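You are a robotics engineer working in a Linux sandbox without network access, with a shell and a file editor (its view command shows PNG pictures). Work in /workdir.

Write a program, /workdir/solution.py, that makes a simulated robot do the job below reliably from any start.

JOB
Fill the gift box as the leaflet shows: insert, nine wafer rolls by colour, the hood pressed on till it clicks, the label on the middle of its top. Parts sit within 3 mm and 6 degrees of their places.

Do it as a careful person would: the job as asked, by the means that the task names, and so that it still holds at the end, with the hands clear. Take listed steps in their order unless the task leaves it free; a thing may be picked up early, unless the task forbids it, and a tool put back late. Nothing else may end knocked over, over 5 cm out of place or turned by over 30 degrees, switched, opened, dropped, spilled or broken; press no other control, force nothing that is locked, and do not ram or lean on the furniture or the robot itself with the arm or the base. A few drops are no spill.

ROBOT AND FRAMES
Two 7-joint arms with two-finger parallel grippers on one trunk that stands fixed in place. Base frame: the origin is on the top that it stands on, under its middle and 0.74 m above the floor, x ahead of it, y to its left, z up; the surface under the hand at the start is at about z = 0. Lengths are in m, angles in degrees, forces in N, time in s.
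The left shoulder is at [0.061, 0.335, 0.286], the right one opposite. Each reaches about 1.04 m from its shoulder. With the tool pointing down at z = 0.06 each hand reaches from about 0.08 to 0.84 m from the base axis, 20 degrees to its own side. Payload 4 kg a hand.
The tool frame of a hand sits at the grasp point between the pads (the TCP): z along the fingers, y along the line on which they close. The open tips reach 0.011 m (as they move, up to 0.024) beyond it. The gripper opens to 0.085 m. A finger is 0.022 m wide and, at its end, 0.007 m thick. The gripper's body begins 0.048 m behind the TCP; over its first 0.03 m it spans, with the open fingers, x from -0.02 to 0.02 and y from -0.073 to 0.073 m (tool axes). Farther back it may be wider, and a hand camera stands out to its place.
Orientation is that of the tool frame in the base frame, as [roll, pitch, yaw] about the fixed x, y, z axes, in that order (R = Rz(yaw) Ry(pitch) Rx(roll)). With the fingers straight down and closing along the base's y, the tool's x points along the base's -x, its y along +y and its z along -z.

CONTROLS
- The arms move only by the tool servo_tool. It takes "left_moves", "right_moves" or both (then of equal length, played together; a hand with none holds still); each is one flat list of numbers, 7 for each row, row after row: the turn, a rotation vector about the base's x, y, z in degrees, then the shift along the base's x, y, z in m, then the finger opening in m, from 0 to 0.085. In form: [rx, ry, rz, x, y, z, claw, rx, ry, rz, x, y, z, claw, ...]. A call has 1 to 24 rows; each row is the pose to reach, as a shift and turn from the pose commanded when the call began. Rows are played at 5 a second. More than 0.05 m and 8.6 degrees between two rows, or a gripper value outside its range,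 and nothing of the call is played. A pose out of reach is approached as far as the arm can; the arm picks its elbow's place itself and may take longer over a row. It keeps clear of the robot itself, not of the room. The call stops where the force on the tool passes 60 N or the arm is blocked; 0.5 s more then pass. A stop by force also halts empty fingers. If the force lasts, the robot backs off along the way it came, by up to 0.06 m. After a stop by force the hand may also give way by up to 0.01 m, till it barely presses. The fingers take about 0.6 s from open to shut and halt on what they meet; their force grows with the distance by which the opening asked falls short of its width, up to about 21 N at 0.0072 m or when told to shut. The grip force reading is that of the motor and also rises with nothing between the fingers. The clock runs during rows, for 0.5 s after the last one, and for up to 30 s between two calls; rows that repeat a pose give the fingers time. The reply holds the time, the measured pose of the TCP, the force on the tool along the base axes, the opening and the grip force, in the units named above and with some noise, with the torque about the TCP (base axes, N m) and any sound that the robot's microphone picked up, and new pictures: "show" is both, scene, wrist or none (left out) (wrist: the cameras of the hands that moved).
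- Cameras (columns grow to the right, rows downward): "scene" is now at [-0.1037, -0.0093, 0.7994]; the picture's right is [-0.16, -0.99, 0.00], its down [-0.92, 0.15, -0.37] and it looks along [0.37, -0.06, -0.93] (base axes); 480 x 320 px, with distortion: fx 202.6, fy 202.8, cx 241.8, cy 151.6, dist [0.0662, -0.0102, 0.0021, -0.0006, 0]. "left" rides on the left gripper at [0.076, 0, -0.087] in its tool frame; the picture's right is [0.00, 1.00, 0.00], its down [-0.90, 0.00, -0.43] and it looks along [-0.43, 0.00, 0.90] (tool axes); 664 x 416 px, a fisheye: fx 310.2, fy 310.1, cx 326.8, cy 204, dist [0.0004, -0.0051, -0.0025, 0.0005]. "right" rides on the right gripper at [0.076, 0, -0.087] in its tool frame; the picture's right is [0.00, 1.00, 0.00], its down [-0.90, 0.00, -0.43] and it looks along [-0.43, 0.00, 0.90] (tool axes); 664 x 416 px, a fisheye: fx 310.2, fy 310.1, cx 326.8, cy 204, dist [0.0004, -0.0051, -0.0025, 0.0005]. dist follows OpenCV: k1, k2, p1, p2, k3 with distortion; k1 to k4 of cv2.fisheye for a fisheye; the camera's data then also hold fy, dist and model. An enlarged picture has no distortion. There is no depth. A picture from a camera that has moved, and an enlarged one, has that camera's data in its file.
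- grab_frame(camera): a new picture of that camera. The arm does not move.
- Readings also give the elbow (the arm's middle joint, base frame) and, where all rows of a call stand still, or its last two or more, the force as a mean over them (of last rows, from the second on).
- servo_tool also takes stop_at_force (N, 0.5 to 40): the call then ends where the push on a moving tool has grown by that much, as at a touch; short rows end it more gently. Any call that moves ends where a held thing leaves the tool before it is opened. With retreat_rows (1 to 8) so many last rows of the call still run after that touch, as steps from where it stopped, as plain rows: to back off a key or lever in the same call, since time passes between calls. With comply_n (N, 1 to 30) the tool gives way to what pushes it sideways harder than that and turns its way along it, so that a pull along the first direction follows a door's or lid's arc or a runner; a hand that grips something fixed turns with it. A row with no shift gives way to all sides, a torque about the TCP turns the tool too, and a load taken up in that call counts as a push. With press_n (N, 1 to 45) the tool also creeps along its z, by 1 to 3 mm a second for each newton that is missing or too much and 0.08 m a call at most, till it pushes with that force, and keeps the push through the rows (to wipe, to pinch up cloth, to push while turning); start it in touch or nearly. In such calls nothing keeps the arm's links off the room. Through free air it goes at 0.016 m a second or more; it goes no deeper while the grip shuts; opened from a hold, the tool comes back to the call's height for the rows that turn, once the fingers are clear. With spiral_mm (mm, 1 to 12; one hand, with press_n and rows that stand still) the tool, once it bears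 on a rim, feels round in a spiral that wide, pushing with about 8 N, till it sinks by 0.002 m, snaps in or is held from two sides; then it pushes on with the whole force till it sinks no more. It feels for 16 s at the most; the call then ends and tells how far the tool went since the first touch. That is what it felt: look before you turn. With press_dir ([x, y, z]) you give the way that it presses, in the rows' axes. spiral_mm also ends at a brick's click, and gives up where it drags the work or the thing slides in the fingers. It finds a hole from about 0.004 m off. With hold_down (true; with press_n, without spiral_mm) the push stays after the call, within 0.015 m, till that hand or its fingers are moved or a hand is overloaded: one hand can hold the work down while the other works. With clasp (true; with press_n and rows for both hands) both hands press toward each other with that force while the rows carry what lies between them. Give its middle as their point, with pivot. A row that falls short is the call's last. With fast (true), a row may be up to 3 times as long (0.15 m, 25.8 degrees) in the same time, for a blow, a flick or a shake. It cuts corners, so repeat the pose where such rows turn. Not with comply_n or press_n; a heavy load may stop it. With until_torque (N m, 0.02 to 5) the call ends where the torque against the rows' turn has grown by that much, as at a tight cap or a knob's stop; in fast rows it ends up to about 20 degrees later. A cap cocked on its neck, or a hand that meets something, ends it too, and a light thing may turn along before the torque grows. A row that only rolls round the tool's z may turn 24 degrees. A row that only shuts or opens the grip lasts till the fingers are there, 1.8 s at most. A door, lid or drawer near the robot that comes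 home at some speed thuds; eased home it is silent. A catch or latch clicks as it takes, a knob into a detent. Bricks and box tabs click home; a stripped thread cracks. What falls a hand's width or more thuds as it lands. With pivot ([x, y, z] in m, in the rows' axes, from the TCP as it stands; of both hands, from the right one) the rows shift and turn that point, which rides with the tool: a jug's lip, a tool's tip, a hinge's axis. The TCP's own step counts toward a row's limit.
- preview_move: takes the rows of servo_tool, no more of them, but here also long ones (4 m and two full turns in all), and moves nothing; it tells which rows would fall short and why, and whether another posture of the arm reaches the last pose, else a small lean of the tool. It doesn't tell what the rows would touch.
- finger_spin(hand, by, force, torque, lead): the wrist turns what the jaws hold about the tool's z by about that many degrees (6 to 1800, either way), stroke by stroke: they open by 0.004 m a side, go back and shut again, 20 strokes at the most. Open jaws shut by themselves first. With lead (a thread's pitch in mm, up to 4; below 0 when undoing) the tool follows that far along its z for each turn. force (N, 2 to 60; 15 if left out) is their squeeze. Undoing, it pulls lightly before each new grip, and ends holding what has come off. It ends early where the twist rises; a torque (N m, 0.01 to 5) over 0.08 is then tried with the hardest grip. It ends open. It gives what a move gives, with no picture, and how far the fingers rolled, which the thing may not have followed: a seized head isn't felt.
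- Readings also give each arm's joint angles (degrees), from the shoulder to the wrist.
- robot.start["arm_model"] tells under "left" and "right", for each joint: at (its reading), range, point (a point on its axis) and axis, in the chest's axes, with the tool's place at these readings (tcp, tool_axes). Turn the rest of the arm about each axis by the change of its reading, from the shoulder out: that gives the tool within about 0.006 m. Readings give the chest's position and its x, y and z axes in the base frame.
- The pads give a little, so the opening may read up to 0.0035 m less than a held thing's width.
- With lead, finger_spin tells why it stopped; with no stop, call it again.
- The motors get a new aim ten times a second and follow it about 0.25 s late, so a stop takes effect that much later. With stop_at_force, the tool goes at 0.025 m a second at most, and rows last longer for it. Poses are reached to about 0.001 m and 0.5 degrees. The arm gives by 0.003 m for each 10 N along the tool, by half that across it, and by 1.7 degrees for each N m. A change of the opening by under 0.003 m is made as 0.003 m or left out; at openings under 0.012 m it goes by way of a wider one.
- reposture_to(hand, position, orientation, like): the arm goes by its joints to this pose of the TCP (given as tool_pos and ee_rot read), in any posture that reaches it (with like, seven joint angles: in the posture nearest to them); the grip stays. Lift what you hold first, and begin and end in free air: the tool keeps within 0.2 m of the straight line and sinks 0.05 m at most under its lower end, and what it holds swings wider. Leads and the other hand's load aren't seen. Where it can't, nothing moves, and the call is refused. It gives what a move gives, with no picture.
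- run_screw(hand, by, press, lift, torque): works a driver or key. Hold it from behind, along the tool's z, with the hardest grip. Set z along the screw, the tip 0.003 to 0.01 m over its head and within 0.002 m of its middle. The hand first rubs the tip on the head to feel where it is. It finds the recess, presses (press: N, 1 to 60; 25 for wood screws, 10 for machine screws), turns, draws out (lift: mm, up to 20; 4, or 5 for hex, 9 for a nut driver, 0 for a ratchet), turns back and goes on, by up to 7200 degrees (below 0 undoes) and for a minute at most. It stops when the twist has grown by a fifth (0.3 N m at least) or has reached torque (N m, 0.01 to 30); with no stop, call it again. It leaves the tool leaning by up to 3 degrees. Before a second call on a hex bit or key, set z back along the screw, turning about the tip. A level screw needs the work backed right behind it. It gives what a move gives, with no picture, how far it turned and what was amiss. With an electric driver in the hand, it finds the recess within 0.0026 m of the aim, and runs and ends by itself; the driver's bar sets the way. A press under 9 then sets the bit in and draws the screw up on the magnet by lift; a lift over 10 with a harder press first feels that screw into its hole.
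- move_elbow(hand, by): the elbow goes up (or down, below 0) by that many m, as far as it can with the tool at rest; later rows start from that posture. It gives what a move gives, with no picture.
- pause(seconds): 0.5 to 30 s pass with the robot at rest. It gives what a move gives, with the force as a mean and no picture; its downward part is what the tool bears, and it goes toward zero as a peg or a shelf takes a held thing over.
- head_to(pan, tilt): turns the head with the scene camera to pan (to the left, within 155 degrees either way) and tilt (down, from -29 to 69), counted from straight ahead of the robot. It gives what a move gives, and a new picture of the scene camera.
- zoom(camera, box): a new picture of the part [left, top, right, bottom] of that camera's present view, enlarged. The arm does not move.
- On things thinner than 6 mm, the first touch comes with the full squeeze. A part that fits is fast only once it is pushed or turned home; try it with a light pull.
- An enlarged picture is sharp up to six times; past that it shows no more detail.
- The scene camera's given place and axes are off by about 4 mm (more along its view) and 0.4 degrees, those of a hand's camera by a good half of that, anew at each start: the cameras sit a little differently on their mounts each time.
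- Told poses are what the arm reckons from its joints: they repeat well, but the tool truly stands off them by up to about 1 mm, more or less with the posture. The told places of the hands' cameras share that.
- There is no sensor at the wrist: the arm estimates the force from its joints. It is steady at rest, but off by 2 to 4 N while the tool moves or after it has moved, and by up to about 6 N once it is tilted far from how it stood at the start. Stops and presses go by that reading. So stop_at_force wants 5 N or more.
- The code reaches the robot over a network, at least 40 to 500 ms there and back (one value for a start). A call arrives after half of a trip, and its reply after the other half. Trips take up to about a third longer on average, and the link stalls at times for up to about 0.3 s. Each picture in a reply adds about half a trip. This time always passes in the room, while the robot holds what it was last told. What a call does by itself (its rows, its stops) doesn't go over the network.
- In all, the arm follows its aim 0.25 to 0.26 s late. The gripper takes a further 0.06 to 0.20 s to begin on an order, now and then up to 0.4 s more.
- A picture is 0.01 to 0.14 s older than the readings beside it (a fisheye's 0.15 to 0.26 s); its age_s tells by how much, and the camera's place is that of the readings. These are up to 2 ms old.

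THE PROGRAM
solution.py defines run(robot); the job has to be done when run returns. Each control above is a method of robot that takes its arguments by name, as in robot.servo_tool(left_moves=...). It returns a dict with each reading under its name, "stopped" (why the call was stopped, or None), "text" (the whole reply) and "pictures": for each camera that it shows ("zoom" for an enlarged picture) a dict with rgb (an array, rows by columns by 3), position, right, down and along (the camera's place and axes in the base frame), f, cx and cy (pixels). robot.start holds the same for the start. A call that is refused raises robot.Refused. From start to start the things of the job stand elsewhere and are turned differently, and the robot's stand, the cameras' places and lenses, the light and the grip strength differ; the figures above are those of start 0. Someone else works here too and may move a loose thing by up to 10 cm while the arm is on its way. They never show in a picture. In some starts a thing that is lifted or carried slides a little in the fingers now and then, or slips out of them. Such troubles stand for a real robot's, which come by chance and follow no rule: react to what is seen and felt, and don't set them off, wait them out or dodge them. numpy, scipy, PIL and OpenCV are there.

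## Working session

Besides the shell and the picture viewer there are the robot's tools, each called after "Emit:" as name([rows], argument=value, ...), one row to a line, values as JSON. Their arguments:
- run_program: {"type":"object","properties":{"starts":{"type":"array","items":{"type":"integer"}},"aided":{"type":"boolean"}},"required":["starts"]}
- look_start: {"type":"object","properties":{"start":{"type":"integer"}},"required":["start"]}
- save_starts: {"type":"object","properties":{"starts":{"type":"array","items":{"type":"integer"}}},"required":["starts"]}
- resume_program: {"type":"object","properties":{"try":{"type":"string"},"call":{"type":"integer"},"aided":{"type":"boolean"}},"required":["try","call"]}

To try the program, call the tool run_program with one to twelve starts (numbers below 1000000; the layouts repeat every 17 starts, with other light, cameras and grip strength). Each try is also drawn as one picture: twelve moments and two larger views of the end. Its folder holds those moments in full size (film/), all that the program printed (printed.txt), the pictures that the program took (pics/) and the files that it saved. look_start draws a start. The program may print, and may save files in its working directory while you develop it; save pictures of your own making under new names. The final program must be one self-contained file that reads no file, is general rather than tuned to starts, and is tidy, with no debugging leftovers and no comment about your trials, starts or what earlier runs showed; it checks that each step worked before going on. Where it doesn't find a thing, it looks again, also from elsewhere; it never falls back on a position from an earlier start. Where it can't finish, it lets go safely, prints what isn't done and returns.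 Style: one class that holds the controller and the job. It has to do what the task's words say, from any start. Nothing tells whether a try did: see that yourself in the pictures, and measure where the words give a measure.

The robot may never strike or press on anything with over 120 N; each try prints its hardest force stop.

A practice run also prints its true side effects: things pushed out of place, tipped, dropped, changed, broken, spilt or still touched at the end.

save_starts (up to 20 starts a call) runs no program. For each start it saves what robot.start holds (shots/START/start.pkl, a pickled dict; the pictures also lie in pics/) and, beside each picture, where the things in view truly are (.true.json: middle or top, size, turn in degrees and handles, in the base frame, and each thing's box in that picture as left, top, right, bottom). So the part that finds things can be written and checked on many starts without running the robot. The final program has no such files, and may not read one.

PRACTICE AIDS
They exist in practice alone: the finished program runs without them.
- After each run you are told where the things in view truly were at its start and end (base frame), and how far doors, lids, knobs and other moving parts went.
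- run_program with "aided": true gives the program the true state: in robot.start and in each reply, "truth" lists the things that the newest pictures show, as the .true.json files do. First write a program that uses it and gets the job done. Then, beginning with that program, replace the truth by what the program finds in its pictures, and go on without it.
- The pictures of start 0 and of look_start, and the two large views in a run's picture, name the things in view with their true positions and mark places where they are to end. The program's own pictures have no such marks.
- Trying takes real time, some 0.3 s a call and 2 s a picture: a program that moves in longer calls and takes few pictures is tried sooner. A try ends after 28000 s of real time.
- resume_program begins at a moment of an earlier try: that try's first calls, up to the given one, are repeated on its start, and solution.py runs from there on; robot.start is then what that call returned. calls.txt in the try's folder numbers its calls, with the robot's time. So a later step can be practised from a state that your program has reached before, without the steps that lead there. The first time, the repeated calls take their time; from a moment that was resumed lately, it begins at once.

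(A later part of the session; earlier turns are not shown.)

```bash
cd /workdir; cat dev/parts/a_head.py; cat dev/parts/c_vision.py
```

```text
"""Fill the wafer gift box: insert, nine rolls, hood, label.

The head camera finds the things, and each hand's own camera measures them again from close by.
Poses are 4 x 4 matrices in the base frame; a thing's origin is the middle of its underside.
"""
from contextlib import suppress
from itertools import product
from types import SimpleNamespace

import cv2
import numpy as np
from numpy.linalg import inv, norm
from scipy.ndimage import gaussian_filter1d
from scipy.optimize import least_squares
from scipy.spatial.distance import cdist
from scipy.spatial.transform import Rotation

HANDS = ('left', 'right')
OTHER = {'left': 'right', 'right': 'left'}

# The parts: length, width and height.
SIZE = {'base': (0.173, 0.060, 0.020), 'insert': (0.160, 0.0472, 0.030), 'hood': (0.173, 0.060, 0.086),
        'rack': (0.160, 0.150, 0.030), 'block': (0.070, 0.060, 0.046), 'leaflet': (0.420, 0.190, 0.265)}
SEAT = {'insert': 0.004, 'hood': 0.010}          # heights at which these rest on the base
ROLL_RADIUS, ROLL_BORE, ROLL_LENGTH, ROLL_TOP = 0.0072, 0.0041, 0.085, 0.090
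HOLE_RADIUS, LABEL_RADIUS = 0.0088, 0.024
HOLES = np.array([(0.016 * (i - 4), 0.0118 if i % 2 else -0.0118) for i in range(9)])
SLOTS = np.array(list(product((-0.052, 0, 0.052), (-0.05, 0, 0.05))))
LABEL_ON_BLOCK = (0, -0.025, 0.0463)

# The leaflet's steps 3 to 5: the holes, counted along the insert, that each colour goes into.
FILLING = {'pink': (0, 3, 5, 8), 'chocolate': (2, 6), 'green': (1, 4, 7)}

ROLL_SHOWS = 0.0555                              # a seated roll stands so high above the insert
ROLL_GRIPS = (0.0146, 0.0143)                    # openings to try on a roll, which a harder grip dents
SQUEEZE = 0.003                                  # the opening asked lies so far under a part's width
LABEL_TILT = 20                                  # the fingers hold the label at this angle to the level
LABEL_FOLD = 0.008                               # it bends so far from its middle
SURE = {'base': 0.55, 'insert': 0.5, 'hood': 0.35, 'rack': 0.6, 'block': 0.55}   # least scores of a find

OPEN = 0.085
DOWN = np.diag([-1.0, 1.0, -1.0, 1.0])           # fingers down, closing along y, the camera toward -x
FINGERS = 72                                     # so many of a hand's balls stand for its fingers
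CEILING = 0.10                                   # nothing on the table but the leaflet is higher
PARK = {'left': ((0.27, 0.51, 0.35), 220), 'right': ((0.32, -0.34, 0.35), 180)}

# Weights on a picture's three tones (red, yellow, light).
WARM, LIGHT, BLUE = np.array([1, 1, 0]), np.array([0, 0, 1]), np.array([-1 / 3, -2 / 3, 1])
HUE = {'pink': np.array([1, -0.3, 0]), 'chocolate': np.array([1.3, 0.3, 0]), 'green': np.array([-0.7, 0.7, 0])}


def frame(position=(0, 0, 0), yaw=0.0, pitch=0.0, roll=0.0):
    pose = np.eye(4)
    pose[:3, :3] = Rotation.from_euler('xyz', [roll, pitch, yaw], degrees=True).as_matrix()
    pose[:3, 3] = position
    return pose


def twist(six):
    """The pose with this shift and rotation vector (radians)."""
    pose = np.eye(4)
    pose[:3, :3] = cv2.Rodrigues(np.array(six[3:], float))[0]
    pose[:3, 3] = six[:3]
    return pose


def carry(pose, points):
    return np.asarray(points, float) @ pose[:3, :3].T + pose[:3, 3]


def shifted(pose, by):
    return twist([*by, 0, 0, 0]) @ pose


def raised(pose, by):
    return shifted(pose, (0, 0, by))


def yaw_of(pose):
    return np.degrees(np.arctan2(pose[1, 0], pose[0, 0]))


def apart(a, b):
    """Distance (m) and angle (degrees) between two poses."""
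    cosine = (np.trace(a[:3, :3].T @ b[:3, :3]) - 1) / 2
    return norm(a[:3, 3] - b[:3, 3]), np.degrees(np.arccos(np.clip(cosine, -1, 1)))


def blend(a, b, share):
    """The pose part of the way from a to b."""
    turn = cv2.Rodrigues(b[:3, :3] @ a[:3, :3].T)[0].ravel()
    pose = twist([0, 0, 0, *(share * turn)]) @ a
    pose[:3, 3] = a[:3, 3] + share * (b[:3, 3] - a[:3, 3])
    return pose


def chain(start, end, radius, count):
    """A row of balls (x, y, z, radius)."""
    share = np.arange(count)[:, None] / (count - 1)
    return np.array([*start, radius]) * (1 - share) + np.array([*end, radius]) * share


def moved(pose, balls):
    return np.c_[carry(pose, balls[:, :3]), balls[:, 3]]


def clearance(balls, pose, half):
    """The least distance between these balls and a box with this middle and these half sizes."""
    beyond = abs((balls[:, :3] - pose[:3, 3]) @ pose[:3, :3]) - half
    return (norm(np.maximum(beyond, 0), axis=1) + np.minimum(beyond.max(1), 0) - balls[:, 3]).min()


def between(balls, others):
    """The least distance between two sets of balls."""
    return (cdist(balls[:, :3], others[:, :3]) - balls[:, 3:] - others[:, 3]).min()


def ramp(values, low, high):
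    return np.clip((values - low) / (high - low), 0, 1)


def arc(centre, radius, start=0.0, end=345.0, count=24):
    """Points and tangents of a level arc."""
    angle = np.radians(np.linspace(start, end, count))
    x, y = np.cos(angle), np.sin(angle)
    return np.c_[x, y, 0 * x] * radius + centre, np.c_[-y, x, 0 * x] * np.sign(end - start)


def line(start, end, count):
    """Points and tangents of a straight edge."""
    way = np.subtract(end, start, dtype=float)
    return np.linspace(start, end, count), np.tile(way / norm(way), (count, 1))


def sides(length, width, profile, eye, sense=1):
    """The four outermost (sense -1: innermost) edges, seen from eye, of sides through (inset, height)."""
    profile, edges = np.array(profile), []
    for out, half, run in (((1, 0), length, width), ((0, 1), width, length),
                           ((-1, 0), length, width), ((0, -1), width, length)):
        reach = half / 2 - profile[:, 0]
        best = np.argmax(sense * (reach - eye[:2] @ out) / (eye[2] - profile[:, 1]))
        middle = np.array([*np.multiply(out, reach[best]), profile[best, 1]])
        way = np.array([-out[1], out[0], 0]) * sense * (run / 2 - 0.005)
        edges.append(line(middle - way, middle + way, int(8 + 130 * run)))
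    return edges


    # ------------------------------------------------------------------ pictures

    def camera_pose(self, picture):
        pose = np.eye(4)
        axes = np.stack([picture['right'], picture['down'], picture['along']], 1)
        pose[:3, :3] = Rotation.from_matrix(axes).as_matrix()
        pose[:3, 3] = picture['position']
        return pose

    def look(self, camera, points):
        """An enlarged picture that takes in these points, as far as the camera sees them."""
        lens = self.lens[camera]
        eye = self.camera_pose(lens) if camera == 'scene' else self.tool(camera) @ self.mount[camera]
        local = carry(inv(eye), points)
        off = np.hypot(local[:, 0], local[:, 1]) + 1e-9
        angle = np.arctan2(off, local[:, 2])
        spread = angle if lens.get('model') == 'fisheye' else np.tan(angle) * (1 + lens['dist'][0] * np.tan(angle) ** 2)
        size = np.array(lens['rgb'].shape[1::-1])
        places = np.clip(local[:, :2] * (lens['f'] * spread / off)[:, None] + (lens['cx'], lens['cy']), 0, size)
        span = np.minimum(max(np.ptp(places, axis=0).max() + 8, size[0] / 6), size)
        corner = np.clip((places.min(0) + places.max(0) - span) / 2, 0, size - span)
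        reply = self.call('zoom', camera=camera, box=[int(v) for v in (*corner, *(corner + span))])
        shot = self.develop(camera, reply['pictures']['zoom'], points)
        if camera != 'scene':
            self.hide(shot, moved(self.tool(camera), self.hand_balls(self.reading[camera + '_finger_gap'])[:FINGERS]))
        return shot

    def develop(self, camera, picture, points):
        """Turn a picture into tones that are zero on the bare table, whatever the light."""
        shot = SimpleNamespace(camera=camera, told=self.camera_pose(picture), f=picture['f'],
                               centre=np.array([picture['cx'], picture['cy']]))
        if camera in HANDS:
            shot.told[:3, 3] = (self.tool(camera) @ self.mount[camera])[:3, 3]
        logs = np.log(picture['rgb'].astype(np.float32) + 4)
        shot.hidden = np.zeros(logs.shape[:2], np.float32)
        shot.tone = np.dstack([logs[..., 0] - logs[..., 1], logs[..., 1] - logs[..., 2], logs.mean(2)])
        if camera not in self.table_tone:
            ground = np.linspace(points.min(0), points.max(0), 40)
            tones = self.sample(shot, np.array([(x, y, 0) for x in ground[:, 0] for y in ground[:, 1]]))
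            tones = tones[np.isfinite(tones[:, 0])]
            off = norm((tones - np.median(tones, 0)) * (1, 1, 0.2), axis=1)
            self.table_tone[camera] = np.median(tones[off <= np.median(off)], 0)
        shot.tone -= self.table_tone[camera]
        return shot

    def eye(self, shot):
        """Where the camera truly was for this picture."""
        return shot.told @ self.trim[shot.camera]

    def project(self, shot, points, eye=None):
        eye = self.eye(shot) if eye is None else eye
        local = (points - eye[:3, 3]) @ eye[:3, :3]
        return local[..., :2] / np.maximum(local[..., 2:], 1e-3) * shot.f + shot.centre

    def pixels(self, image, places):
        """The image at these places; not-a-number outside it."""
        grid = places.astype(np.float32).reshape(len(places), -1, 2)
        values = cv2.remap(image, grid, None, cv2.INTER_LINEAR, borderValue=[np.nan] * 4)
        return values.reshape(places.shape[:-1] + image.shape[2:])

    def sample(self, shot, points):
        return self.pixels(shot.tone, self.project(shot, points))

    def hide(self, shot, balls):
        """Mark what these balls (x, y, z, radius) cover, so that no edge is sought there."""
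        eye = self.eye(shot)
        balls = balls[(balls[:, :3] - eye[:3, 3]) @ eye[:3, 2] > 0.02]
        radii = balls[:, 3] * shot.f / ((balls[:, :3] - eye[:3, 3]) @ eye[:3, 2])
        for place, radius in zip(self.project(shot, balls[:, :3]), radii):
            cv2.circle(shot.hidden, (int(place[0]), int(place[1])), int(radius), 1.0, -1)

    def hide_solid(self, shot, corners):
        """Mark what the solid between these corners covers."""
        places = np.clip(self.project(shot, corners), -20000, 20000).astype(np.int32)
        cv2.fillConvexPoly(shot.hidden, cv2.convexHull(places), 1.0)

    # ------------------------------------------------------------------ finding things

    def likeness(self, colour, tone):
        """How much a tone looks like this colour, from 0 to 1."""
        red, yellow, light = np.moveaxis(tone, -1, 0)
        if colour == 'pink':
            return ramp(red, 0.35, 0.5) * ramp(red - 1.6 * yellow, 0.1, 0.3)
        if colour == 'green':
            return ramp(-red, 0.06, 0.15) * ramp(yellow, 0.25, 0.45)
        if colour == 'chocolate':
            return ramp(red, 0.2, 0.32) * ramp(-light, 0.35, 0.6) * ramp(red - 0.6 * yellow, 0, 0.1) \
                * ramp(2.6 * yellow - red, -0.1, 0.1)
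        if colour == 'orange':
            return ramp(red, 0.2, 0.3) * ramp(yellow, 0.3, 0.45) * ramp(light, -0.75, -0.5)
        return ramp(yellow, 0.12, 0.3) * ramp(red, 0.0, 0.08) * ramp(light, -1.2, -0.8)

    def stencils(self, name, x, y):
        """A thing seen from above, as layers: height, evidence, where it is high, where it is low."""
        radius = np.hypot(x, y)
        length, width, height = SIZE.get(name, (0, 0, 0))
        rim = np.maximum(abs(x) - length / 2, abs(y) - width / 2)

        def colour(kind):
            return lambda tone: self.likeness(kind, tone)

        def brightness(tone):
            return ramp(tone @ BLUE, -0.45, 0.3)

        def thin_gold(tone):
            warmth = np.minimum(tone[..., 1] + np.minimum(tone[..., 0], 0), 0.4)
            return ramp(cv2.morphologyEx(warmth, cv2.MORPH_TOPHAT, np.ones((5, 5))), 0.03, 0.13)

        def paper(tone):
            return ramp(np.maximum(tone[..., 2], np.minimum(tone[..., 1], 0.2)), -0.1, 0.25)

        if name == 'base':
            return [(0.014, colour('gold'), rim < 0, abs(rim - 0.008) < 0.008)]
        if name == 'insert':
            holes = np.array([np.hypot(x - a, y - b) for a, b in HOLES])
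            if len(self.filled) == len(HOLES):
                pink, green = (holes[list(FILLING[kind])].min(0) < 0.006 for kind in ('pink', 'green'))
                return [(height + up, lambda tone: ramp(tone[..., 0] - tone[..., 1], -0.12, 0.12), pink, green)
                        for up in (0.03, 0.04, 0.05)]
            face = (rim < -0.001) & (holes.min(0) > 0.010)
            layers = [(height, brightness, face, low) for low in (holes.min(0) < 0.007, abs(rim - 0.005) < 0.003)]
            for kind, indices in FILLING.items():
                if self.filled & set(indices):
                    tops = holes[list(self.filled & set(indices))].min(0) < 0.007
                    layers.append((height + ROLL_SHOWS - 0.01, colour(kind), tops, abs(rim - 0.015) < 0.01))
            return layers
        if name == 'hood':
            return [(0.0015, thin_gold, abs(rim + 0.001) < 0.0012, abs(abs(rim + 0.001) - 0.007) < 0.002)]
        if name == 'rack':
            return [(0.02, lambda tone: ramp(abs(tone[..., 0]) + tone[..., 1], 0.15, 0.35),
                     abs(rim + 0.015) < 0.01, abs(rim - 0.015) < 0.01)]
        if name == 'label':
            return [(0, colour('orange'), abs(radius - 0.017) < 0.006, abs(radius - 0.03) < 0.004)]
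        if name == 'block':
            disc = np.hypot(x, y - LABEL_ON_BLOCK[1])
            return [(height, colour('orange'), abs(disc - 0.017) < 0.006, abs(disc - 0.03) < 0.004),
                    (height, lambda tone: ramp(tone[..., 2], 0.05, 0.25) * ramp(tone[..., 1], 0.05, 0.15),
                     (rim < -0.006) & (disc > 0.026), (abs(rim - 0.004) < 0.006) | (disc < 0.022))]
        if name == 'leaflet':
            return [(0, paper, (rim < 0) & (y < -0.04), (rim > 0.003) & (rim < 0.025) & (y < -0.07))]
        face = abs(radius - 0.0058) < 0.0012
        return [(0, colour(name), face, abs(radius - 0.011) < 0.002),
                (0, lambda tone: ramp(tone[..., 2], -2.6, -0.6), face, radius < 0.0033)]

    def search(self, shots, name, around, reach, yaws):
        """Slide a thing's stencils over the plane of the pose around: the best pose, and its score up to 1."""
        half = max(SIZE[name][:2]) * 0.6 + 0.03 if name in SIZE else 0.036
        cell = {'leaflet': 0.005, 'rack': 0.003}.get(name, 0.0015 if name in SIZE else 0.0005)
        edge, count = int(half / cell), (np.ones(2) * reach / cell).astype(int)
        steps = [np.arange(-edge - n, edge + n + 1) * cell for n in count]
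        plane = np.dstack([*np.meshgrid(*steps, indexing='ij'), np.zeros((len(steps[0]), len(steps[1])))])
        u, v = np.meshgrid(*[np.arange(-edge, edge + 1) * cell] * 2, indexing='ij')
        views, best, barred = {}, (-1.0, None), False
        if name == 'hood':                       # the base's rim looks like the hood's band
            spots = carry(inv(self.at['base']) @ around, plane[edge:-edge, edge:-edge])
            barred = (abs(spots[..., :2]) < np.array(SIZE['base'][:2]) / 2 + 0.025).all(2)
        for yaw in yaws:
            c, s = np.cos(np.radians(yaw)), np.sin(np.radians(yaw))
            layers, total = self.stencils(name, c * u + s * v, c * v - s * u), -1.0 * barred
            for index, (height, evidence, high, low) in enumerate(layers):
                if index not in views:
                    layer = carry(around, plane + (0, 0, height))
                    tones = np.array([self.top_view(shot, layer, cell) for shot in shots])
                    tone = np.nansum(tones, 0) / np.maximum(np.isfinite(tones).sum(0), 1)
                    views[index] = evidence(tone.astype(np.float32)).astype(np.float32)
                stencil = (high / high.sum() - low / low.sum()).astype(np.float32)
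                total = total + cv2.matchTemplate(views[index], stencil, cv2.TM_CCORR) / len(layers)
            place = np.unravel_index(total.argmax(), total.shape)
            if total[place] > best[0]:
                best = (float(total[place]), around @ frame(np.r_[(place - count) * cell, 0], yaw))
        return best[1], best[0]

    def top_view(self, shot, plane, cell):
        distance = norm(plane.mean((0, 1)) - shot.told[:3, 3])
        blurred = cv2.GaussianBlur(shot.tone, None, 0.35 * cell * shot.f / distance)
        blurred[shot.hidden > 0.5] = np.nan
        return self.pixels(blurred, self.project(shot, plane))

    # ------------------------------------------------------------------ measuring things

    def outline(self, name, eye):
        """A thing's sharp edges as seen from eye: points, tangents, and the tone that falls to their right."""
        facing = np.degrees(np.arctan2(eye[1], eye[0]))
        if name == 'base':
            profile = [(0.0006, 0.0003), (0.0001, 0.0093), (0.0005, 0.0099), (0.0025, 0.0196), (0.003, 0.02)]
            return [(*edge, WARM) for edge in sides(*SIZE[name][:2], profile, eye)]
        if name == 'insert':
            length, width, height = SIZE[name]
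            holes = [arc((*hole, height), HOLE_RADIUS, 345, 0) for hole in HOLES]
            return [(*edge, BLUE) for edge in holes + sides(length, width, [(0, height)], eye)]
        if name == 'hood':
            return [(*edge, WARM) for inset, sense in ((0, 1), (0.0015, -1))
                    for edge in sides(*SIZE[name][:2], [(inset, 0), (inset, 0.0048)], eye, sense)]
        if name == 'label':
            return [(*arc((0, 0, 0), LABEL_RADIUS, 0, 354, 60), WARM)]
        if name == 'block':
            liner = [line((0.03, -0.015, 0.046), (0.03, 0.023, 0.046), 14),
                     line((0.027, 0.026, 0.046), (-0.027, 0.026, 0.046), 14),
                     line((-0.03, 0.023, 0.046), (-0.03, -0.015, 0.046), 14)]
            return [(*arc(LABEL_ON_BLOCK, LABEL_RADIUS, 0, 354, 60), WARM)] + [(*edge, LIGHT) for edge in liner]
        far_rim = arc((0, 0, 0), ROLL_RADIUS, facing + 110, facing + 250, 14)
        if name == 'roll top':
            return [(*far_rim, None), (*arc((0, 0, 0), ROLL_BORE, 345, 0), LIGHT)]
        left, right = arc((0, 0, 0), ROLL_RADIUS, facing - 85, facing + 85, 2)[0]
        high, low = (0, 0, 0.025), (0, 0, ROLL_LENGTH - 0.002)
        foot = arc((0, 0, -ROLL_LENGTH), ROLL_RADIUS, facing - 65, facing + 65, 20)
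        return [(*edge, HUE[name]) for edge in
                (far_rim, line(left - high, left - low, 24), foot, line(right - low, right - high, 24))]

    def edge_points(self, shot, eye, points, tangents, look, reach):
        """Seek an edge across each of these points: where it lies, its normal, and whether it is clear."""
        places = self.project(shot, points, eye)
        along = self.project(shot, points + 1e-4 * tangents, eye) - places
        along /= norm(along, axis=1, keepdims=True) + 1e-12
        normal = along[:, ::-1] * (-1, 1)
        scale = shot.f / np.median((points - eye[:3, 3]) @ eye[:3, 2])
        blur = max(1.0, 0.12 * reach * scale)
        span = np.ceil(reach * scale + 1)
        steps = np.arange(-span - 2 * blur, span + 2 * blur, 0.5)
        across = places[:, None] + steps[:, None] * normal[:, None]
        tones = np.mean([self.pixels(shot.tone, across + k * along[:, None]) for k in (-3, -1.5, 0, 1.5, 3)], 0)
        seen = np.isfinite(tones).all((1, 2)) & (self.pixels(shot.hidden, places) < 0.5)
        slope = 5 * blur * gaussian_filter1d(np.nan_to_num(tones), 2 * blur, axis=1, order=1, mode='nearest')
        response = norm(slope * (1.5, 1, 0.5), axis=2) if look is None else -slope @ look
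        peak = (response[:, 1:-1] >= response[:, :-2]) & (response[:, 1:-1] >= response[:, 2:])
        favour = np.where(abs(steps) <= span, 1 - 0.5 * (steps / span) ** 2, 0)[1:-1]
        index = (response[:, 1:-1] * peak * favour).argmax(1) + 1
        before, strength, after = (response[np.arange(len(points)), index + k] for k in (-1, 0, 1))
        offset = steps[index] + 0.25 * (before - after) / np.minimum(before - 2 * strength + after, -1e-9)
        clear = seen & (strength > 0.05) & (abs(offset) <= span)
        return places + offset[:, None] * normal, normal, scale, seen, clear

    def fit(self, shots, name, pose, slack, reach=0.004, calibrate=False):
        """Move a thing's pose until its outline lies on the pictures' edges.

        slack tells how far it may plausibly be off along and about its own axes (m, degrees). With
        calibrate, the camera's place on its mount is fitted too; so is the width of a gripped roll.
        Returns the pose and the share of the outline in view that found its edge.
        """
        slack = np.r_[slack[:3], np.radians(slack[3:]), np.repeat((0.003, 0.002), 3) * calibrate, 0.1 * (name in HUE)]
        free = np.flatnonzero(slack)

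        def unpack(values):
            full = np.zeros(13)
            full[free] = values * slack[free]
            squashed = pose @ twist(full[:6]) * (1, 1 + full[12], 1, 1)
            return squashed, [self.eye(shot) @ twist(full[6:12]) for shot in shots]

        def misses(values):
            thing, eyes = unpack(values)
            return np.concatenate([
                ((found - self.project(shot, carry(thing, points), eye)) * normal).sum(1) / scale
                for shot, eye, (points, found, normal, scale) in zip(shots, eyes, marks)])

        def cost(values):
            miss = misses(values)
            robust = np.sign(miss) * tolerance * np.sqrt(np.log1p((miss / tolerance) ** 2))
            return np.r_[robust / (2 * tolerance), values]

        values = np.zeros(len(free))
        for span in (reach, 0.6 * reach, max(0.3 * reach, 0.0009), 0.0007):
            (thing, eyes), marks, in_view, tolerance = unpack(values), [], 0, span / 5
            for shot, eye in zip(shots, eyes):
                pieces = []
                for points, tangents, look in self.outline(name, carry(inv(thing), eye[:3, 3])):
                    found, normal, scale, seen, clear = self.edge_points(
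                        shot, eye, carry(thing, points), tangents @ thing[:3, :3].T, look, span)
                    pieces.append((points[clear], found[clear], normal[clear], np.full(clear.sum(), scale)))
                    in_view += seen.sum()
                marks.append([np.concatenate(column) for column in zip(*pieces)])
            if sum(len(mark[0]) for mark in marks) < 15:
                return pose, 0.0
            values = least_squares(cost, values, method='lm', diff_step=1e-4, xtol=1e-5).x
        thing, eyes = unpack(values)
        thing[:3, 1] /= norm(thing[:3, 1])
        share = float((abs(misses(values)) < 0.0004).sum() / in_view)
        if calibrate and share > 0.6:
            self.trim[shots[0].camera] = inv(shots[0].told) @ eyes[0]
        return thing, share

    def best_fit(self, shot, name, guesses, slack, reach):
        """Fit from these guesses, the likeliest first, till one fits well. Returns the best pose and its share."""
        best = (guesses[0], 0.0)
        for rank, guess in enumerate(guesses):
            doubt = 0.03 * np.sqrt(rank)
            if best[1] < 0.85 - doubt:
                pose, share = self.fit([shot], name, guess, slack, reach)
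                best = max(best, (pose, share - doubt), key=lambda choice: choice[1])
        return best

    def colour_under(self, shot, top):
        """The colour of the roll that stands with its top at this place, or None if there is none."""
        tones = self.sample(shot, top + np.array(list(product((-0.003, 0.003), (-0.003, 0.003),
                                                              np.linspace(-0.035, -0.012, 6)))))
        votes = {colour: np.nanmean(np.r_[self.likeness(colour, tones), 0]) for colour in FILLING}
        colour = max(votes, key=votes.get)
        return colour if votes[colour] > 0.3 else None

    def rack_colours(self, shot, rack):
        return [self.colour_under(shot, carry(rack, (*slot, ROLL_TOP))) for slot in SLOTS]
```

```bash
cd /workdir; sed -n 1,400p dev/parts/d_job.py
```

```text
    # ------------------------------------------------------------------ knowing where things are

    def corners(self, name, pose, margin=0.0):
        length, width, height = SIZE[name]
        return carry(pose, list(product((-length / 2 - margin, length / 2 + margin), (-width / 2 - margin, width / 2 + margin),
                                        (0, 0.02 if name == 'hood' else height))))

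    def balls(self, name):
        """Balls that cover a thing that can be carried, in its own frame. A roll's origin is its top."""
        if name in FILLING:
            return chain((0, 0, -0.002), (0, 0, 0.008 - ROLL_LENGTH), 0.0088, 14)
        if name == 'label':
            return np.c_[arc((0, 0, 0), LABEL_RADIUS - 0.003, 0, 330, 12)[0], np.full(12, 0.003)]
        if name == 'block':
            feet = [(x, y, 0.012, 0.012) for x, y in product((-0.026, 0, 0.026), (-0.021, 0, 0.021))]
            return np.r_[feet, moved(frame(LABEL_ON_BLOCK), self.balls('label'))]
        length, width, height = SIZE[name]
        radius = min(width, height) / 2
        return np.concatenate([chain((radius / 2 - length / 2, y, z), (length / 2 - radius / 2, y, z), radius, 12)
                               for y in {radius - width / 2, width / 2 - radius} for z in {radius, height - radius}])

    def hole(self, index):
        """The pose of a hole's mouth."""
        return self.at['insert'] @ frame((*HOLES[index], SIZE['insert'][2]))

    def note(self, name, pose):
        """Note where a thing is; what has been put together moves as one."""
        joined = ['base'] + [part for part in SEAT if part in self.done]
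        if name in joined and name in self.at:
            change = pose @ inv(self.at[name])
            self.at.update({part: change @ self.at[part] for part in joined})
        self.at[name] = pose

    def survey(self):
        """Find the things with the head camera, the arms out of its way."""
        for hand in HANDS:
            self.park(hand)
        wanted = {'base': range(0, 180, 3), 'insert': range(0, 360, 3), 'hood': range(0, 180, 2),
                  'rack': range(-135, -45, 3), 'block': range(0, 360, 6)}
        for name, hidden in (('base', 'insert' in self.done), ('hood', 'hood' in self.done), ('block', self.peeled)):
            if hidden:
                del wanted[name]
        for pan, tilt in ((0, 60), (15, 66), (-15, 54)):
            self.lens['scene'] = self.call('head_to', pan=pan, tilt=tilt)['pictures']['scene']
            shots = [self.look('scene', np.array(list(product((0.08, 0.56), (y - 0.24, y + 0.24), (0,)))))
                     for y in (0, -0.34, 0.34)]
            for name, yaws in list(wanted.items()):
                if name == 'hood' and 'base' not in self.at:
                    continue
                middle = frame((0.31, 0, SEAT[name] if name in self.done else 0))
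                pose = self.search(shots, name, middle, (0.23, 0.5), yaws)[0]
                close = self.look('scene', self.corners(name, pose, 0.04))
                pose, score = self.search([close], name, pose, 0.01, range(-4, 5))
                if score > self.sure(name):
                    self.note(name, pose)
                    del wanted[name]
                    if name == 'rack':
                        self.stock = self.rack_colours(close, pose)
            if 'leaflet' not in self.at:
                shot = self.look('scene', np.array(list(product((0.35, 0.8), (-0.45, 0.45), (0,)))))
                self.at['leaflet'] = self.search([shot], 'leaflet', frame((0.62, 0, 0)), (0.2, 0.3), range(-123, -56, 3))[0]
            if not wanted:
                return
        missing = [name for name in wanted if name not in self.at]
        if missing:
            raise RuntimeError('not found: ' + ', '.join(missing))

    def sure(self, name):
        """The least score at which a thing counts as found; a few rolls make the insert harder to tell."""
        return SURE[name] * (0.6 if name == 'insert' and 0 < len(self.filled) < len(HOLES) else 1)

    def fit_insert(self, shot, pose, slack):
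        """Fit the insert's outline where the rolls in it leave it in view."""
        view = SimpleNamespace(**{**vars(shot), 'hidden': shot.hidden.copy()})
        for index in self.filled:
            shaft = chain((*HOLES[index], 0.042), (*HOLES[index], 0.086), 0.0105, 9)
            self.hide(view, moved(pose, shaft))
        return self.fit([view], 'insert', pose, slack)

    def measure(self, hand, name, shot=None, wide=True):
        """Measure a standing thing from where the hand is, seeking it all around if it has been moved."""
        guess = self.at[name]
        level = frame(guess[:3, 3], yaw_of(guess))
        for reach, turn in ((0.03, 12), (0.13, 180 if name in ('insert', 'block') else 90))[:1 + wide]:
            if shot is None or reach > 0.1:
                shot = self.look(hand, self.corners(name, guess, reach - 0.005))
            pose, score = self.search([shot], name, level, reach, range(-turn, turn + 1, 2 if name == 'hood' else 3))
            if score < 0.8 * self.sure(name):
                continue
            share, slack = 1, (0.005, 0.005, 0, 0, 0, 3)
            if name == 'rack':
                self.stock = self.rack_colours(shot, pose)
            elif name == 'insert':
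                pose, share = self.fit_insert(shot, pose, slack)
            elif hand in self.calibrated:
                pose, share = self.fit([shot], name, pose, slack)
            if share > 0.45:
                return self.note(name, pose)
        raise RuntimeError(f'the {name} is not where it was')

    def measure_box(self, hand, shot):
        """Measure the box in a picture. Returns whether it was still about where it was thought to be."""
        before = self.at['base']
        if 'insert' not in self.done:
            self.measure(hand, 'base', shot)
        else:
            level = frame((*self.at['insert'][:2, 3], SEAT['insert']), yaw_of(self.at['insert']))
            pose, share = self.fit_insert(shot, level, (0.003, 0.003, 0.0003, 0, 0, 1.5))
            if share > 0.6:
                self.note('insert', pose)
            else:
                self.measure(hand, 'insert', shot)
        distance, angle = apart(before, self.at['base'])
        return distance < 0.012 and angle < 8

    def view_from_above(self, hand, name, height=0.15, twists=(0, 60, -60, 120, -120)):
        """Bring the hand's camera over a thing; twists are the wrist's angles to choose from."""
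        self.park(OTHER[hand])
        place = self.at[name][:3, 3] * (1, 1, 0)
        heading = np.degrees(np.arctan2(*(place - self.arm[hand].shoulder)[1::-1]))
        views = [frame(place + (0, 0, z), heading + 180 + turn) @ DOWN
                 for z in (height, height + 0.07) for turn in twists]
        costs = [self.effort(hand, view, OPEN, rise=0) + rank for rank, view in enumerate(views)]
        self.go(hand, views[int(np.argmin(costs))], OPEN)

    def calibrate(self, hand):
        """Fit the camera's true place on the hand from three views of the base."""
        shots, places = [], []
        for turn, height in ((0, 0.2), (120, 0.14), (-120, 0.14)):
            self.view_from_above(hand, 'base', height, (turn, turn + 20, turn - 20))
            shots.append(self.look(hand, self.corners('base', self.at['base'], 0.03)))
            self.measure(hand, 'base', shots[-1])
            places.append(self.at['base'])
        if max(apart(places[0], place)[0] for place in places) > 0.015:
            raise RuntimeError('the base was moved meanwhile')
        self.at['base'], share = self.fit(shots, 'base', places[0], (0.005, 0.005, 0, 0, 0, 3), 0.007, True)
        if share < 0.7:
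            raise RuntimeError(f'the {hand} camera could not be calibrated')
        self.calibrated.add(hand)

    # ------------------------------------------------------------------ holding things

    def take(self, hand, name, pose):
        """Note the pose of a thing that the hand holds, and where it was first taken."""
        home = self.held[hand].home if self.held[hand] else pose
        self.homes.setdefault(name, home)
        self.held[hand] = SimpleNamespace(name=name, inside=inv(self.tool(hand)) @ pose, home=home)
        self.load[hand] = moved(self.held[hand].inside, self.balls(name))

    def holds(self, hand):
        """Whether the thing taken is still between the fingers. A roll is too soft to be felt, the label too thin."""
        name = self.held[hand] and self.held[hand].name
        if name in FILLING:
            return self.fit_held(hand, self.look(hand, moved(self.tool(hand), self.load[hand])[:, :3]))
        return name == 'label' or name and self.reading[hand + '_finger_gap'] > self.claw[hand] + 0.001

    def fit_held(self, hand, shot):
        """Measure how the held thing sits in the fingers, where it may have slid or swung. Returns whether it does."""
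        name, pads = self.held[hand].name, self.tool(hand) @ frame((0, 0, self.tip(self.claw[hand]) - 0.007))
        slack = (0.0005, 0.001, 0.002, 1, 3, 0) if name in FILLING else (0.004, 0.002, 0.003, 0.5, 3, 1)
        guesses = [raised(pads @ frame(pitch=swung) @ inv(pads) @ self.held_pose(hand), -slid)
                   for swung, slid in product((0, 6, -6, 12, -12), (0, 0.005, -0.005, 0.01, -0.01))]
        pose, share = self.best_fit(shot, name, guesses, slack, 0.003 if name in FILLING else 0.004)
        if share > 0.5:
            self.take(hand, name, pose)
        return share > 0.5

    def held_pose(self, hand):
        return self.tool(hand) @ self.held[hand].inside

    def tool_for(self, hand, pose):
        """The tool's pose that brings the held thing to this pose."""
        return pose @ inv(self.held[hand].inside)

    def pick(self, hand, name, hold, width, squeeze):
        """Grip a standing thing by this hold. Returns False, and leaves it, if it is found to have been moved."""
        claw, planned = width + 0.014, self.at[name]
        self.park(OTHER[hand])
        self.go(hand, self.aloft(hand, planned @ hold, OPEN), OPEN)
        self.measure(hand, name)
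        if name == 'insert' and apart(planned, self.at['hood'])[0] < 0.2:
            with suppress(RuntimeError):
                self.measure(hand, 'hood', wide=False)
        if apart(planned, self.at[name])[0] > 0.02 or self.effort(hand, self.at[name] @ hold, claw, (name,)) > 400:
            return False
        planned = self.at[name]
        self.glide(hand, raised(planned @ hold, 0.045), claw=min(claw + 0.008, OPEN), step=0.02)
        self.measure(hand, name)
        if apart(planned, self.at[name])[0] > 0.004:
            return False
        self.glide(hand, raised(self.at[name] @ hold, 0.04), claw=claw)
        if self.move(hand, self.at[name] @ hold, step=0.005, stop_at_force=10):
            raise RuntimeError(f'the fingers met something on the way to the {name}')
        self.grip(hand, width - squeeze)
        self.take(hand, name, self.at[name])
        if not self.holds(hand):
            raise RuntimeError(f'the fingers closed on nothing instead of the {name}')
        del self.at[name]
        return True

    def release(self, hand, claw):
        self.grip(hand, claw)
        self.held[hand], self.load[hand] = None, np.zeros((0, 4))

    def free_spot(self, hand):
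        """A pose on the table, near where the held part came from, with room for the fingers around it."""
        held, best = self.held[hand], (np.inf, None)
        things = [box for name, box in self.obstacles().items() if name != 'table']
        for radius in (0, 0.02, 0.04, 0.06, 0.09):
            for offset in arc((0, 0, 0), radius, 0, 330, 12 if radius else 1)[0]:
                spot = frame(held.home[:3, 3] * (1, 1, 0) + offset, yaw_of(held.home))
                gaps = np.array([clearance(moved(spot, self.balls(held.name)), *box) for box in things])
                cost = 400 * radius + 2000 * (ramp(gaps, 0.05, 0) ** 2).sum()
                if cost < best[0]:
                    cost += self.effort(hand, self.tool_for(hand, spot), self.claw[hand], ('table',))
                    best = min(best, (cost, spot), key=lambda choice: choice[0])
        return held.home if best[1] is None else best[1]

    def put_down(self, hand):
        """Set the held thing down safely: a part on the table, a roll or the label where it came from."""
        held = self.held[hand]
        spot = self.free_spot(hand) if held.name in SEAT else held.home
        self.go(hand, self.aloft(hand, self.tool_for(hand, spot), self.claw[hand]))
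        self.move(hand, self.tool_for(hand, raised(spot, 0.0015)), step=0.005, stop_at_force=7)
        if held.name in SEAT:
            self.at[held.name] = spot
        self.release(hand, self.claw[hand] + 0.015)
        self.rise(hand)

    # ------------------------------------------------------------------ insert and hood

    def hold_on(self, name, yaw, lean, offset):
        """The tool's pose, in the part's own frame, that holds the insert or hood across its width."""
        _, width, height = SIZE[name]
        depth = {'insert': 0.0115, 'hood': 0.028}[name] - 0.011 * abs(np.sin(np.radians(lean)))
        return self.pinch(frame((offset, 0, height - depth)), yaw, lean, width)

    def seat(self, name, turn):
        return self.at['base'] @ frame((0, 0, SEAT[name]), turn)

    def plan_part(self, name):
        """Choose the hand, its hold and the way round in which the part goes onto the base; None if none does."""
        claw, best = SIZE[name][1] + 0.014, (400, None)
        touch = (name, 'base', 'filling', 'insert') if name == 'hood' else (name, 'base')
        offsets = (0, 0.012, -0.012, 0.025, -0.025, 0.04, -0.04, 0.055, -0.055)
        for hand in HANDS:
            rival = self.parked(OTHER[hand])
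            for offset, lean, yaw in product(offsets, (0, 8, -8, 15, -15, 22, 30, 38), (0, 180)):
                cost = abs(lean) + 600 * abs(offset)
                if cost < best[0]:
                    hold = self.hold_on(name, yaw, lean, offset)
                    cost += self.effort(hand, self.at[name] @ hold, claw, (name,), rival)
                    for turn in (0, 180) if cost < best[0] else ():
                        total = cost + self.effort(hand, self.seat(name, turn) @ hold, claw, touch, rival)
                        if total < best[0]:
                            best = (total, (hand, hold, turn))
        return best[1]

    def fetch_part(self, name):
        """Pick up the insert or hood. Returns the hand, and the way round in which the part is to go."""
        for _ in range(5):
            plan = self.plan_part(name)
            if plan is None and name == 'insert':
                self.put_down(self.fetch_part('hood')[0])
                plan = self.plan_part(name)
            if plan is None:
                raise RuntimeError(f'no hand can take the {name}')
            hand, hold, turn = plan
            if self.pick(hand, name, hold, SIZE[name][1], SQUEEZE):
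                self.glide(hand, raised(self.tool(hand), 0.02), step=0.008, rest=0)
                return hand, turn
        raise RuntimeError(f'the {name} does not stay in its place')

    def see_part(self, hand):
        """Measure the held part and the box in one picture. Returns whether the box has stayed."""
        name, pose = self.held[hand].name, self.held_pose(hand)
        shot = self.look(hand, np.r_[self.corners(name, pose, 0.005), self.corners('base', self.at['base'], 0.01)])
        if not self.fit_held(hand, shot):
            raise RuntimeError(f'the {name} is not in the hand as it should be')
        if name == 'insert':
            self.hide_solid(shot, self.corners(name, self.held_pose(hand), 0.002))
        return self.measure_box(hand, shot)

    def aim_part(self, hand, turn):
        """Hold the part beside the box, where both are seen."""
        name, claw = self.held[hand].name, self.claw[hand]
        for _ in range(3):
            views = [self.aloft(hand, self.tool_for(hand, self.seat(name, turn) @ frame((0, side, 0))), claw)
                     for side in np.multiply((1, -1), 0.1 if name == 'insert' else 0.13)]
            self.go(hand, min(views, key=lambda view: self.effort(hand, view, claw, rise=0)))
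            if self.see_part(hand):
                return self.glide(hand, self.aloft(hand, self.tool_for(hand, self.seat(name, turn)), claw), step=0.02)
        raise RuntimeError('the box does not stay in its place')

    def feel(self, hand, *poses):
        """Take the held thing gently through these poses. Returns whether it got to the last one."""
        way = [self.tool_for(hand, pose) for pose in poses]
        self.move(hand, *way, step=0.0015, stop_at_force=7)
        return apart(self.tool(hand), way[-1])[0] < 0.003

    def lower_insert(self, hand, turn):
        """Dip one end of the insert into the base, bring it against the wall there, and let the other follow."""
        end = frame((SIZE['insert'][0] / 2, 0, 0))
        way = [self.seat('insert', turn) @ end @ frame((along, 0, height), pitch=tilt) @ inv(end)
               for along, height, tilt in ((-0.003, 0.021, 3.5), (-0.003, 0.011, 3.5), (0.0025, 0.011, 3.5),
                                           (0.0015, 0.011, 0), (0.0015, 0.0008, 0))]
        self.glide(hand, self.tool_for(hand, way[0]), step=0.015)
        self.at['base'] = shifted(self.at['base'], 0.0015 * way[-1][:3, 0])
        return self.feel(hand, *way[1:])

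    def place_insert(self):
        hand, turn = self.fetch_part('insert')
        for _ in range(3):
            self.aim_part(hand, turn)
            if self.lower_insert(hand, turn):
                break
        else:
            raise RuntimeError('the insert does not go into the base')
        self.release(hand, SIZE['insert'][1] + 0.012)
        self.glide(hand, raised(self.tool(hand), 0.09), step=0.02)
        self.grip(hand, OPEN)
        shot = self.look(hand, self.corners('base', self.at['base'], 0.02))
        pose, share = self.fit_insert(shot, self.seat('insert', turn), (0.003, 0.003, 0.003, 2, 2, 2))
        self.hide_solid(shot, self.corners('insert', pose, 0.0007))
        self.at['base'] = self.fit([shot], 'base', self.at['base'], (0.002, 0.002, 0, 0, 0, 1), 0.003)[0]
        distance, angle = apart(pose, self.seat('insert', turn))
        if share < 0.65 or distance > 0.003 or angle > 3:
            raise RuntimeError('the insert does not sit in the base')
        self.at['insert'] = frame((*pose[:2, 3], SEAT['insert']), yaw_of(pose))

    def place_hood(self):
        hand, turn = self.fetch_part('hood')
        self.clicked = False
        for _ in range(3):
            self.aim_part(hand, turn)
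            self.glide(hand, self.tool_for(hand, raised(self.seat('hood', turn), 0.032)), step=0.01)
            if self.see_part(hand):
                self.glide(hand, self.tool_for(hand, raised(self.seat('hood', turn), 0.015)), step=0.015)
                if self.feel(hand, raised(self.seat('hood', turn), 0.002)):
                    break
        else:
            raise RuntimeError('the hood does not go over the base')
        self.release(hand, SIZE['hood'][1] + 0.014)
        self.at['hood'] = self.seat('hood', turn)

    def hood_top(self, heading=0):
        return self.at['hood'] @ frame((0, 0, SIZE['hood'][2]), heading)

    def hover(self):
        """Bring a shut hand over the hood's middle and measure the box. Returns the hand and its hold there."""
        for _ in range(3):
            top, choices = self.hood_top(), []
            for hand, lean, yaw in product(HANDS, (0, 8, -8, 15, -15), range(0, 360, 45)):
                hold = self.pinch(np.eye(4), yaw, lean, 0)
                distance, angle = apart(top @ hold, self.tool(hand))
                effort = self.effort(hand, top @ hold, 0, ('hood', 'filling'), self.parked(OTHER[hand]), 0.07)
                choices.append((effort + abs(lean) + 50 * distance + 0.03 * angle, hand, hold))
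            _, hand, hold = min(choices, key=lambda choice: choice[0])
            self.park(OTHER[hand])
            self.go(hand, raised(top @ hold, 0.07), 0)
            shot = self.look(hand, self.corners('base', self.at['base'], 0.01))
            if 'label' in self.done:
                self.hide_solid(shot, carry(top, self.balls('label')[:, :3] * 1.4))
            if self.measure_box(hand, shot):
                return hand, hold
        raise RuntimeError('the box does not stay in its place')

    def press_hood(self):
        hand, hold = self.hover()
        spot = self.hood_top() @ hold
        self.glide(hand, raised(spot, 0.018), step=0.01)
        self.move(hand, spot, step=0.002, stop_at_force=5)
        if self.tool(hand)[2, 3] > spot[2, 3] + 0.005:
            raise RuntimeError('the hood stands too high')
        for force, step in ((18, 0.0015), (28, 0.0016), (38, 0.002), (40, 0.004)):
            self.move(hand, raised(spot, -0.0009 * force), step=step, stop_at_force=force)
            self.move(hand, raised(spot, 0.004), step=0.005)
            if self.clicked:
                return
        raise RuntimeError('the hood did not click')

    # ------------------------------------------------------------------ rolls

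    def plan_roll(self, colour):
        """Choose a roll of this colour, a hole for it, the hand, and the hand's poses on the roll."""
        best = (500, None)
        slot = next((slot for slot, kind in enumerate(self.stock) if kind == colour), None)
        if slot is None:
            raise RuntimeError(f'no {colour} roll is left in the rack')
        top = frame(carry(self.at['rack'], (*SLOTS[slot], ROLL_TOP)))
        holes = [index for index in FILLING[colour] if index not in self.filled]
        for hand, lean in product(('right', 'left'), (0, 8, -8, 14, 20, 25, 30)):
            cost = abs(lean) + 60 * (hand == 'left')
            if cost > best[0]:
                continue
            rival = self.parked(OTHER[hand])
            hold = self.pinch(frame((0.005 * np.tan(np.radians(lean)), 0, -0.014 + 0.0001 * abs(lean))), 0, lean, 0)
            picks = [(self.effort(hand, top @ frame(yaw=yaw) @ hold, 0.03, ('stock',), rival), yaw) for yaw in range(0, 360, 15)]
            for index, turn in product(holes, (90, -90)):
```

```bash
cd /workdir; cut -c1-170 runs/042_start36/log.txt | head -40; ls runs/042_start36 | head -30
```

```text
  #1 2s ser l [409.6, 135.4, 379.7] [-180.0, 0.0, 180.0] F [-1.7, 1.8, 1.3] g 85.3 0.1   
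       err [-0.0 0.1 -0.3|0.0 0.0 0.0]
  #2 3s mov l [409.5, 134.2, 379.6] [-180.0, 0.0, 180.0] F [-2.2, 0.3, 0.6] g 85.3 0.1 [4, 14, -32, 78, 7, 88, 143]  ['left hand out of reach, approached as far as the ar
  #3 5s ser r [458.4, -304.0, 380.2] [179.9, 0.2, 180.0] F [1.8, -2.5, 0.4] g 85.3 0.1   
       err [-0.9 -0.1 0.2|-0.0 -0.2 0.0]
  #4 7s mov r [459.2, -304.1, 379.7] [179.9, 0.1, 180.0] F [0.4, -0.9, 0.9] g 85.3 0.1 [-29, 16, -45, 78, 11, 89, 164]  ['right hand out of reach, approached as far as th
> let_go #4 []
> survey #4 []
  #5 16s rep l [269.6, 510.2, 349.5] [179.9, -0.1, 40.0] F [-1.7, 0.8, 0.7] g 85.3 0.0 [-39, -4, 1, 103, 0, 81, 0]  
  #6 17s ser l [269.6, 510.1, 349.4] [179.9, -0.1, 40.0] F [-1.7, 0.7, 0.8] g 85.3 0.2   
       err [-0.4 0.1 -0.6|-0.0 -0.1 -0.0]
  #7 26s rep r [319.9, -339.9, 350.3] [-179.8, 0.1, 0.1] F [0.4, -0.8, 1.2] g 85.3 0.2 [-4, -6, -1, 104, 0, 82, 3]  
  #8 28s ser r [320.0, -339.7, 350.2] [179.7, 0.1, 0.1] F [1.4, -0.2, 1.4] g 85.3 0.0   
       err [0.0 0.3 0.2|-0.3 0.1 0.1]
  z10 search base 0.88 [242.5 3.0 0.0|0.0 0.0 135.0]
  z13 search base 0.91 [242.5 3.0 0.0|0.0 0.0 135.0]
  z10 search insert 0.74 [215.5 289.5 0.0|0.0 0.0 -84.0]
  z14 search insert 0.72 [215.7 288.0 0.0|0.0 0.0 -84.0]
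  z10 search hood 0.45 [299.5 270.0 0.0|0.0 0.0 88.0]
  z15 search hood 0.73 [299.5 270.0 0.0|0.0 0.0 87.0]
  z10 search rack 0.86 [268.0 -231.0 0.0|0.0 0.0 -90.0]
  z16 search rack 0.88 [268.0 -231.0 0.0|0.0 0.0 -90.0]
  z10 search block 0.40 [518.5 -153.0 0.0|0.0 0.0 -6.0]
  z17 search block 0.40 [520.0 -153.2 0.0|0.0 0.0 -9.0]
  z18 search leaflet 0.55 [595.0 -80.0 0.0|0.0 0.0 -90.0]
  z20 search block 0.40 [523.0 -153.0 0.0|0.0 0.0 -12.0]
  z23 search block 0.39 [523.0 -153.0 0.0|0.0 0.0 -11.0]
  z25 search block 0.41 [517.0 -153.0 0.0|0.0 0.0 -6.0]
  z28 search block 0.41 [519.8 -154.8 0.0|0.0 0.0 -9.0]
! survey: not found: block
> let_go #28 []
> survey #28 []
  z30 search base 0.88 [242.5 3.0 0.0|0.0 0.0 135.0]
  z33 search base 0.91 [242.5 3.0 0.0|0.0 0.0 135.0]
  z30 search insert 0.74 [215.5 289.5 0.0|0.0 0.0 -84.0]
  z34 search insert 0.73 [215.7 288.0 0.0|0.0 0.0 -84.0]
  z30 search hood 0.45 [299.5 270.0 0.0|0.0 0.0 88.0]
  z35 search hood 0.73 [299.5 270.0 0.0|0.0 0.0 87.0]
  z30 search rack 0.86 [268.0 -231.0 0.0|0.0 0.0 -90.0]
  z36 search rack 0.88 [268.0 -231.0 0.0|0.0 0.0 -90.0]
calls.txt
end.pkl
film
film.png
log.txt
pics
printed.txt
s004_survey.pkl
s028_survey.pkl
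s047_survey.pkl
s066_survey.pkl
s085_survey.pkl
solution.py
z010.pkl
z010.png
z011.pkl
z011.png
z012.pkl
z012.png
z013.pkl
z013.png
z014.pkl
z014.png
z015.pkl
z015.png
z016.pkl
z016.png
z017.pkl
z017.png
z018.pkl
```

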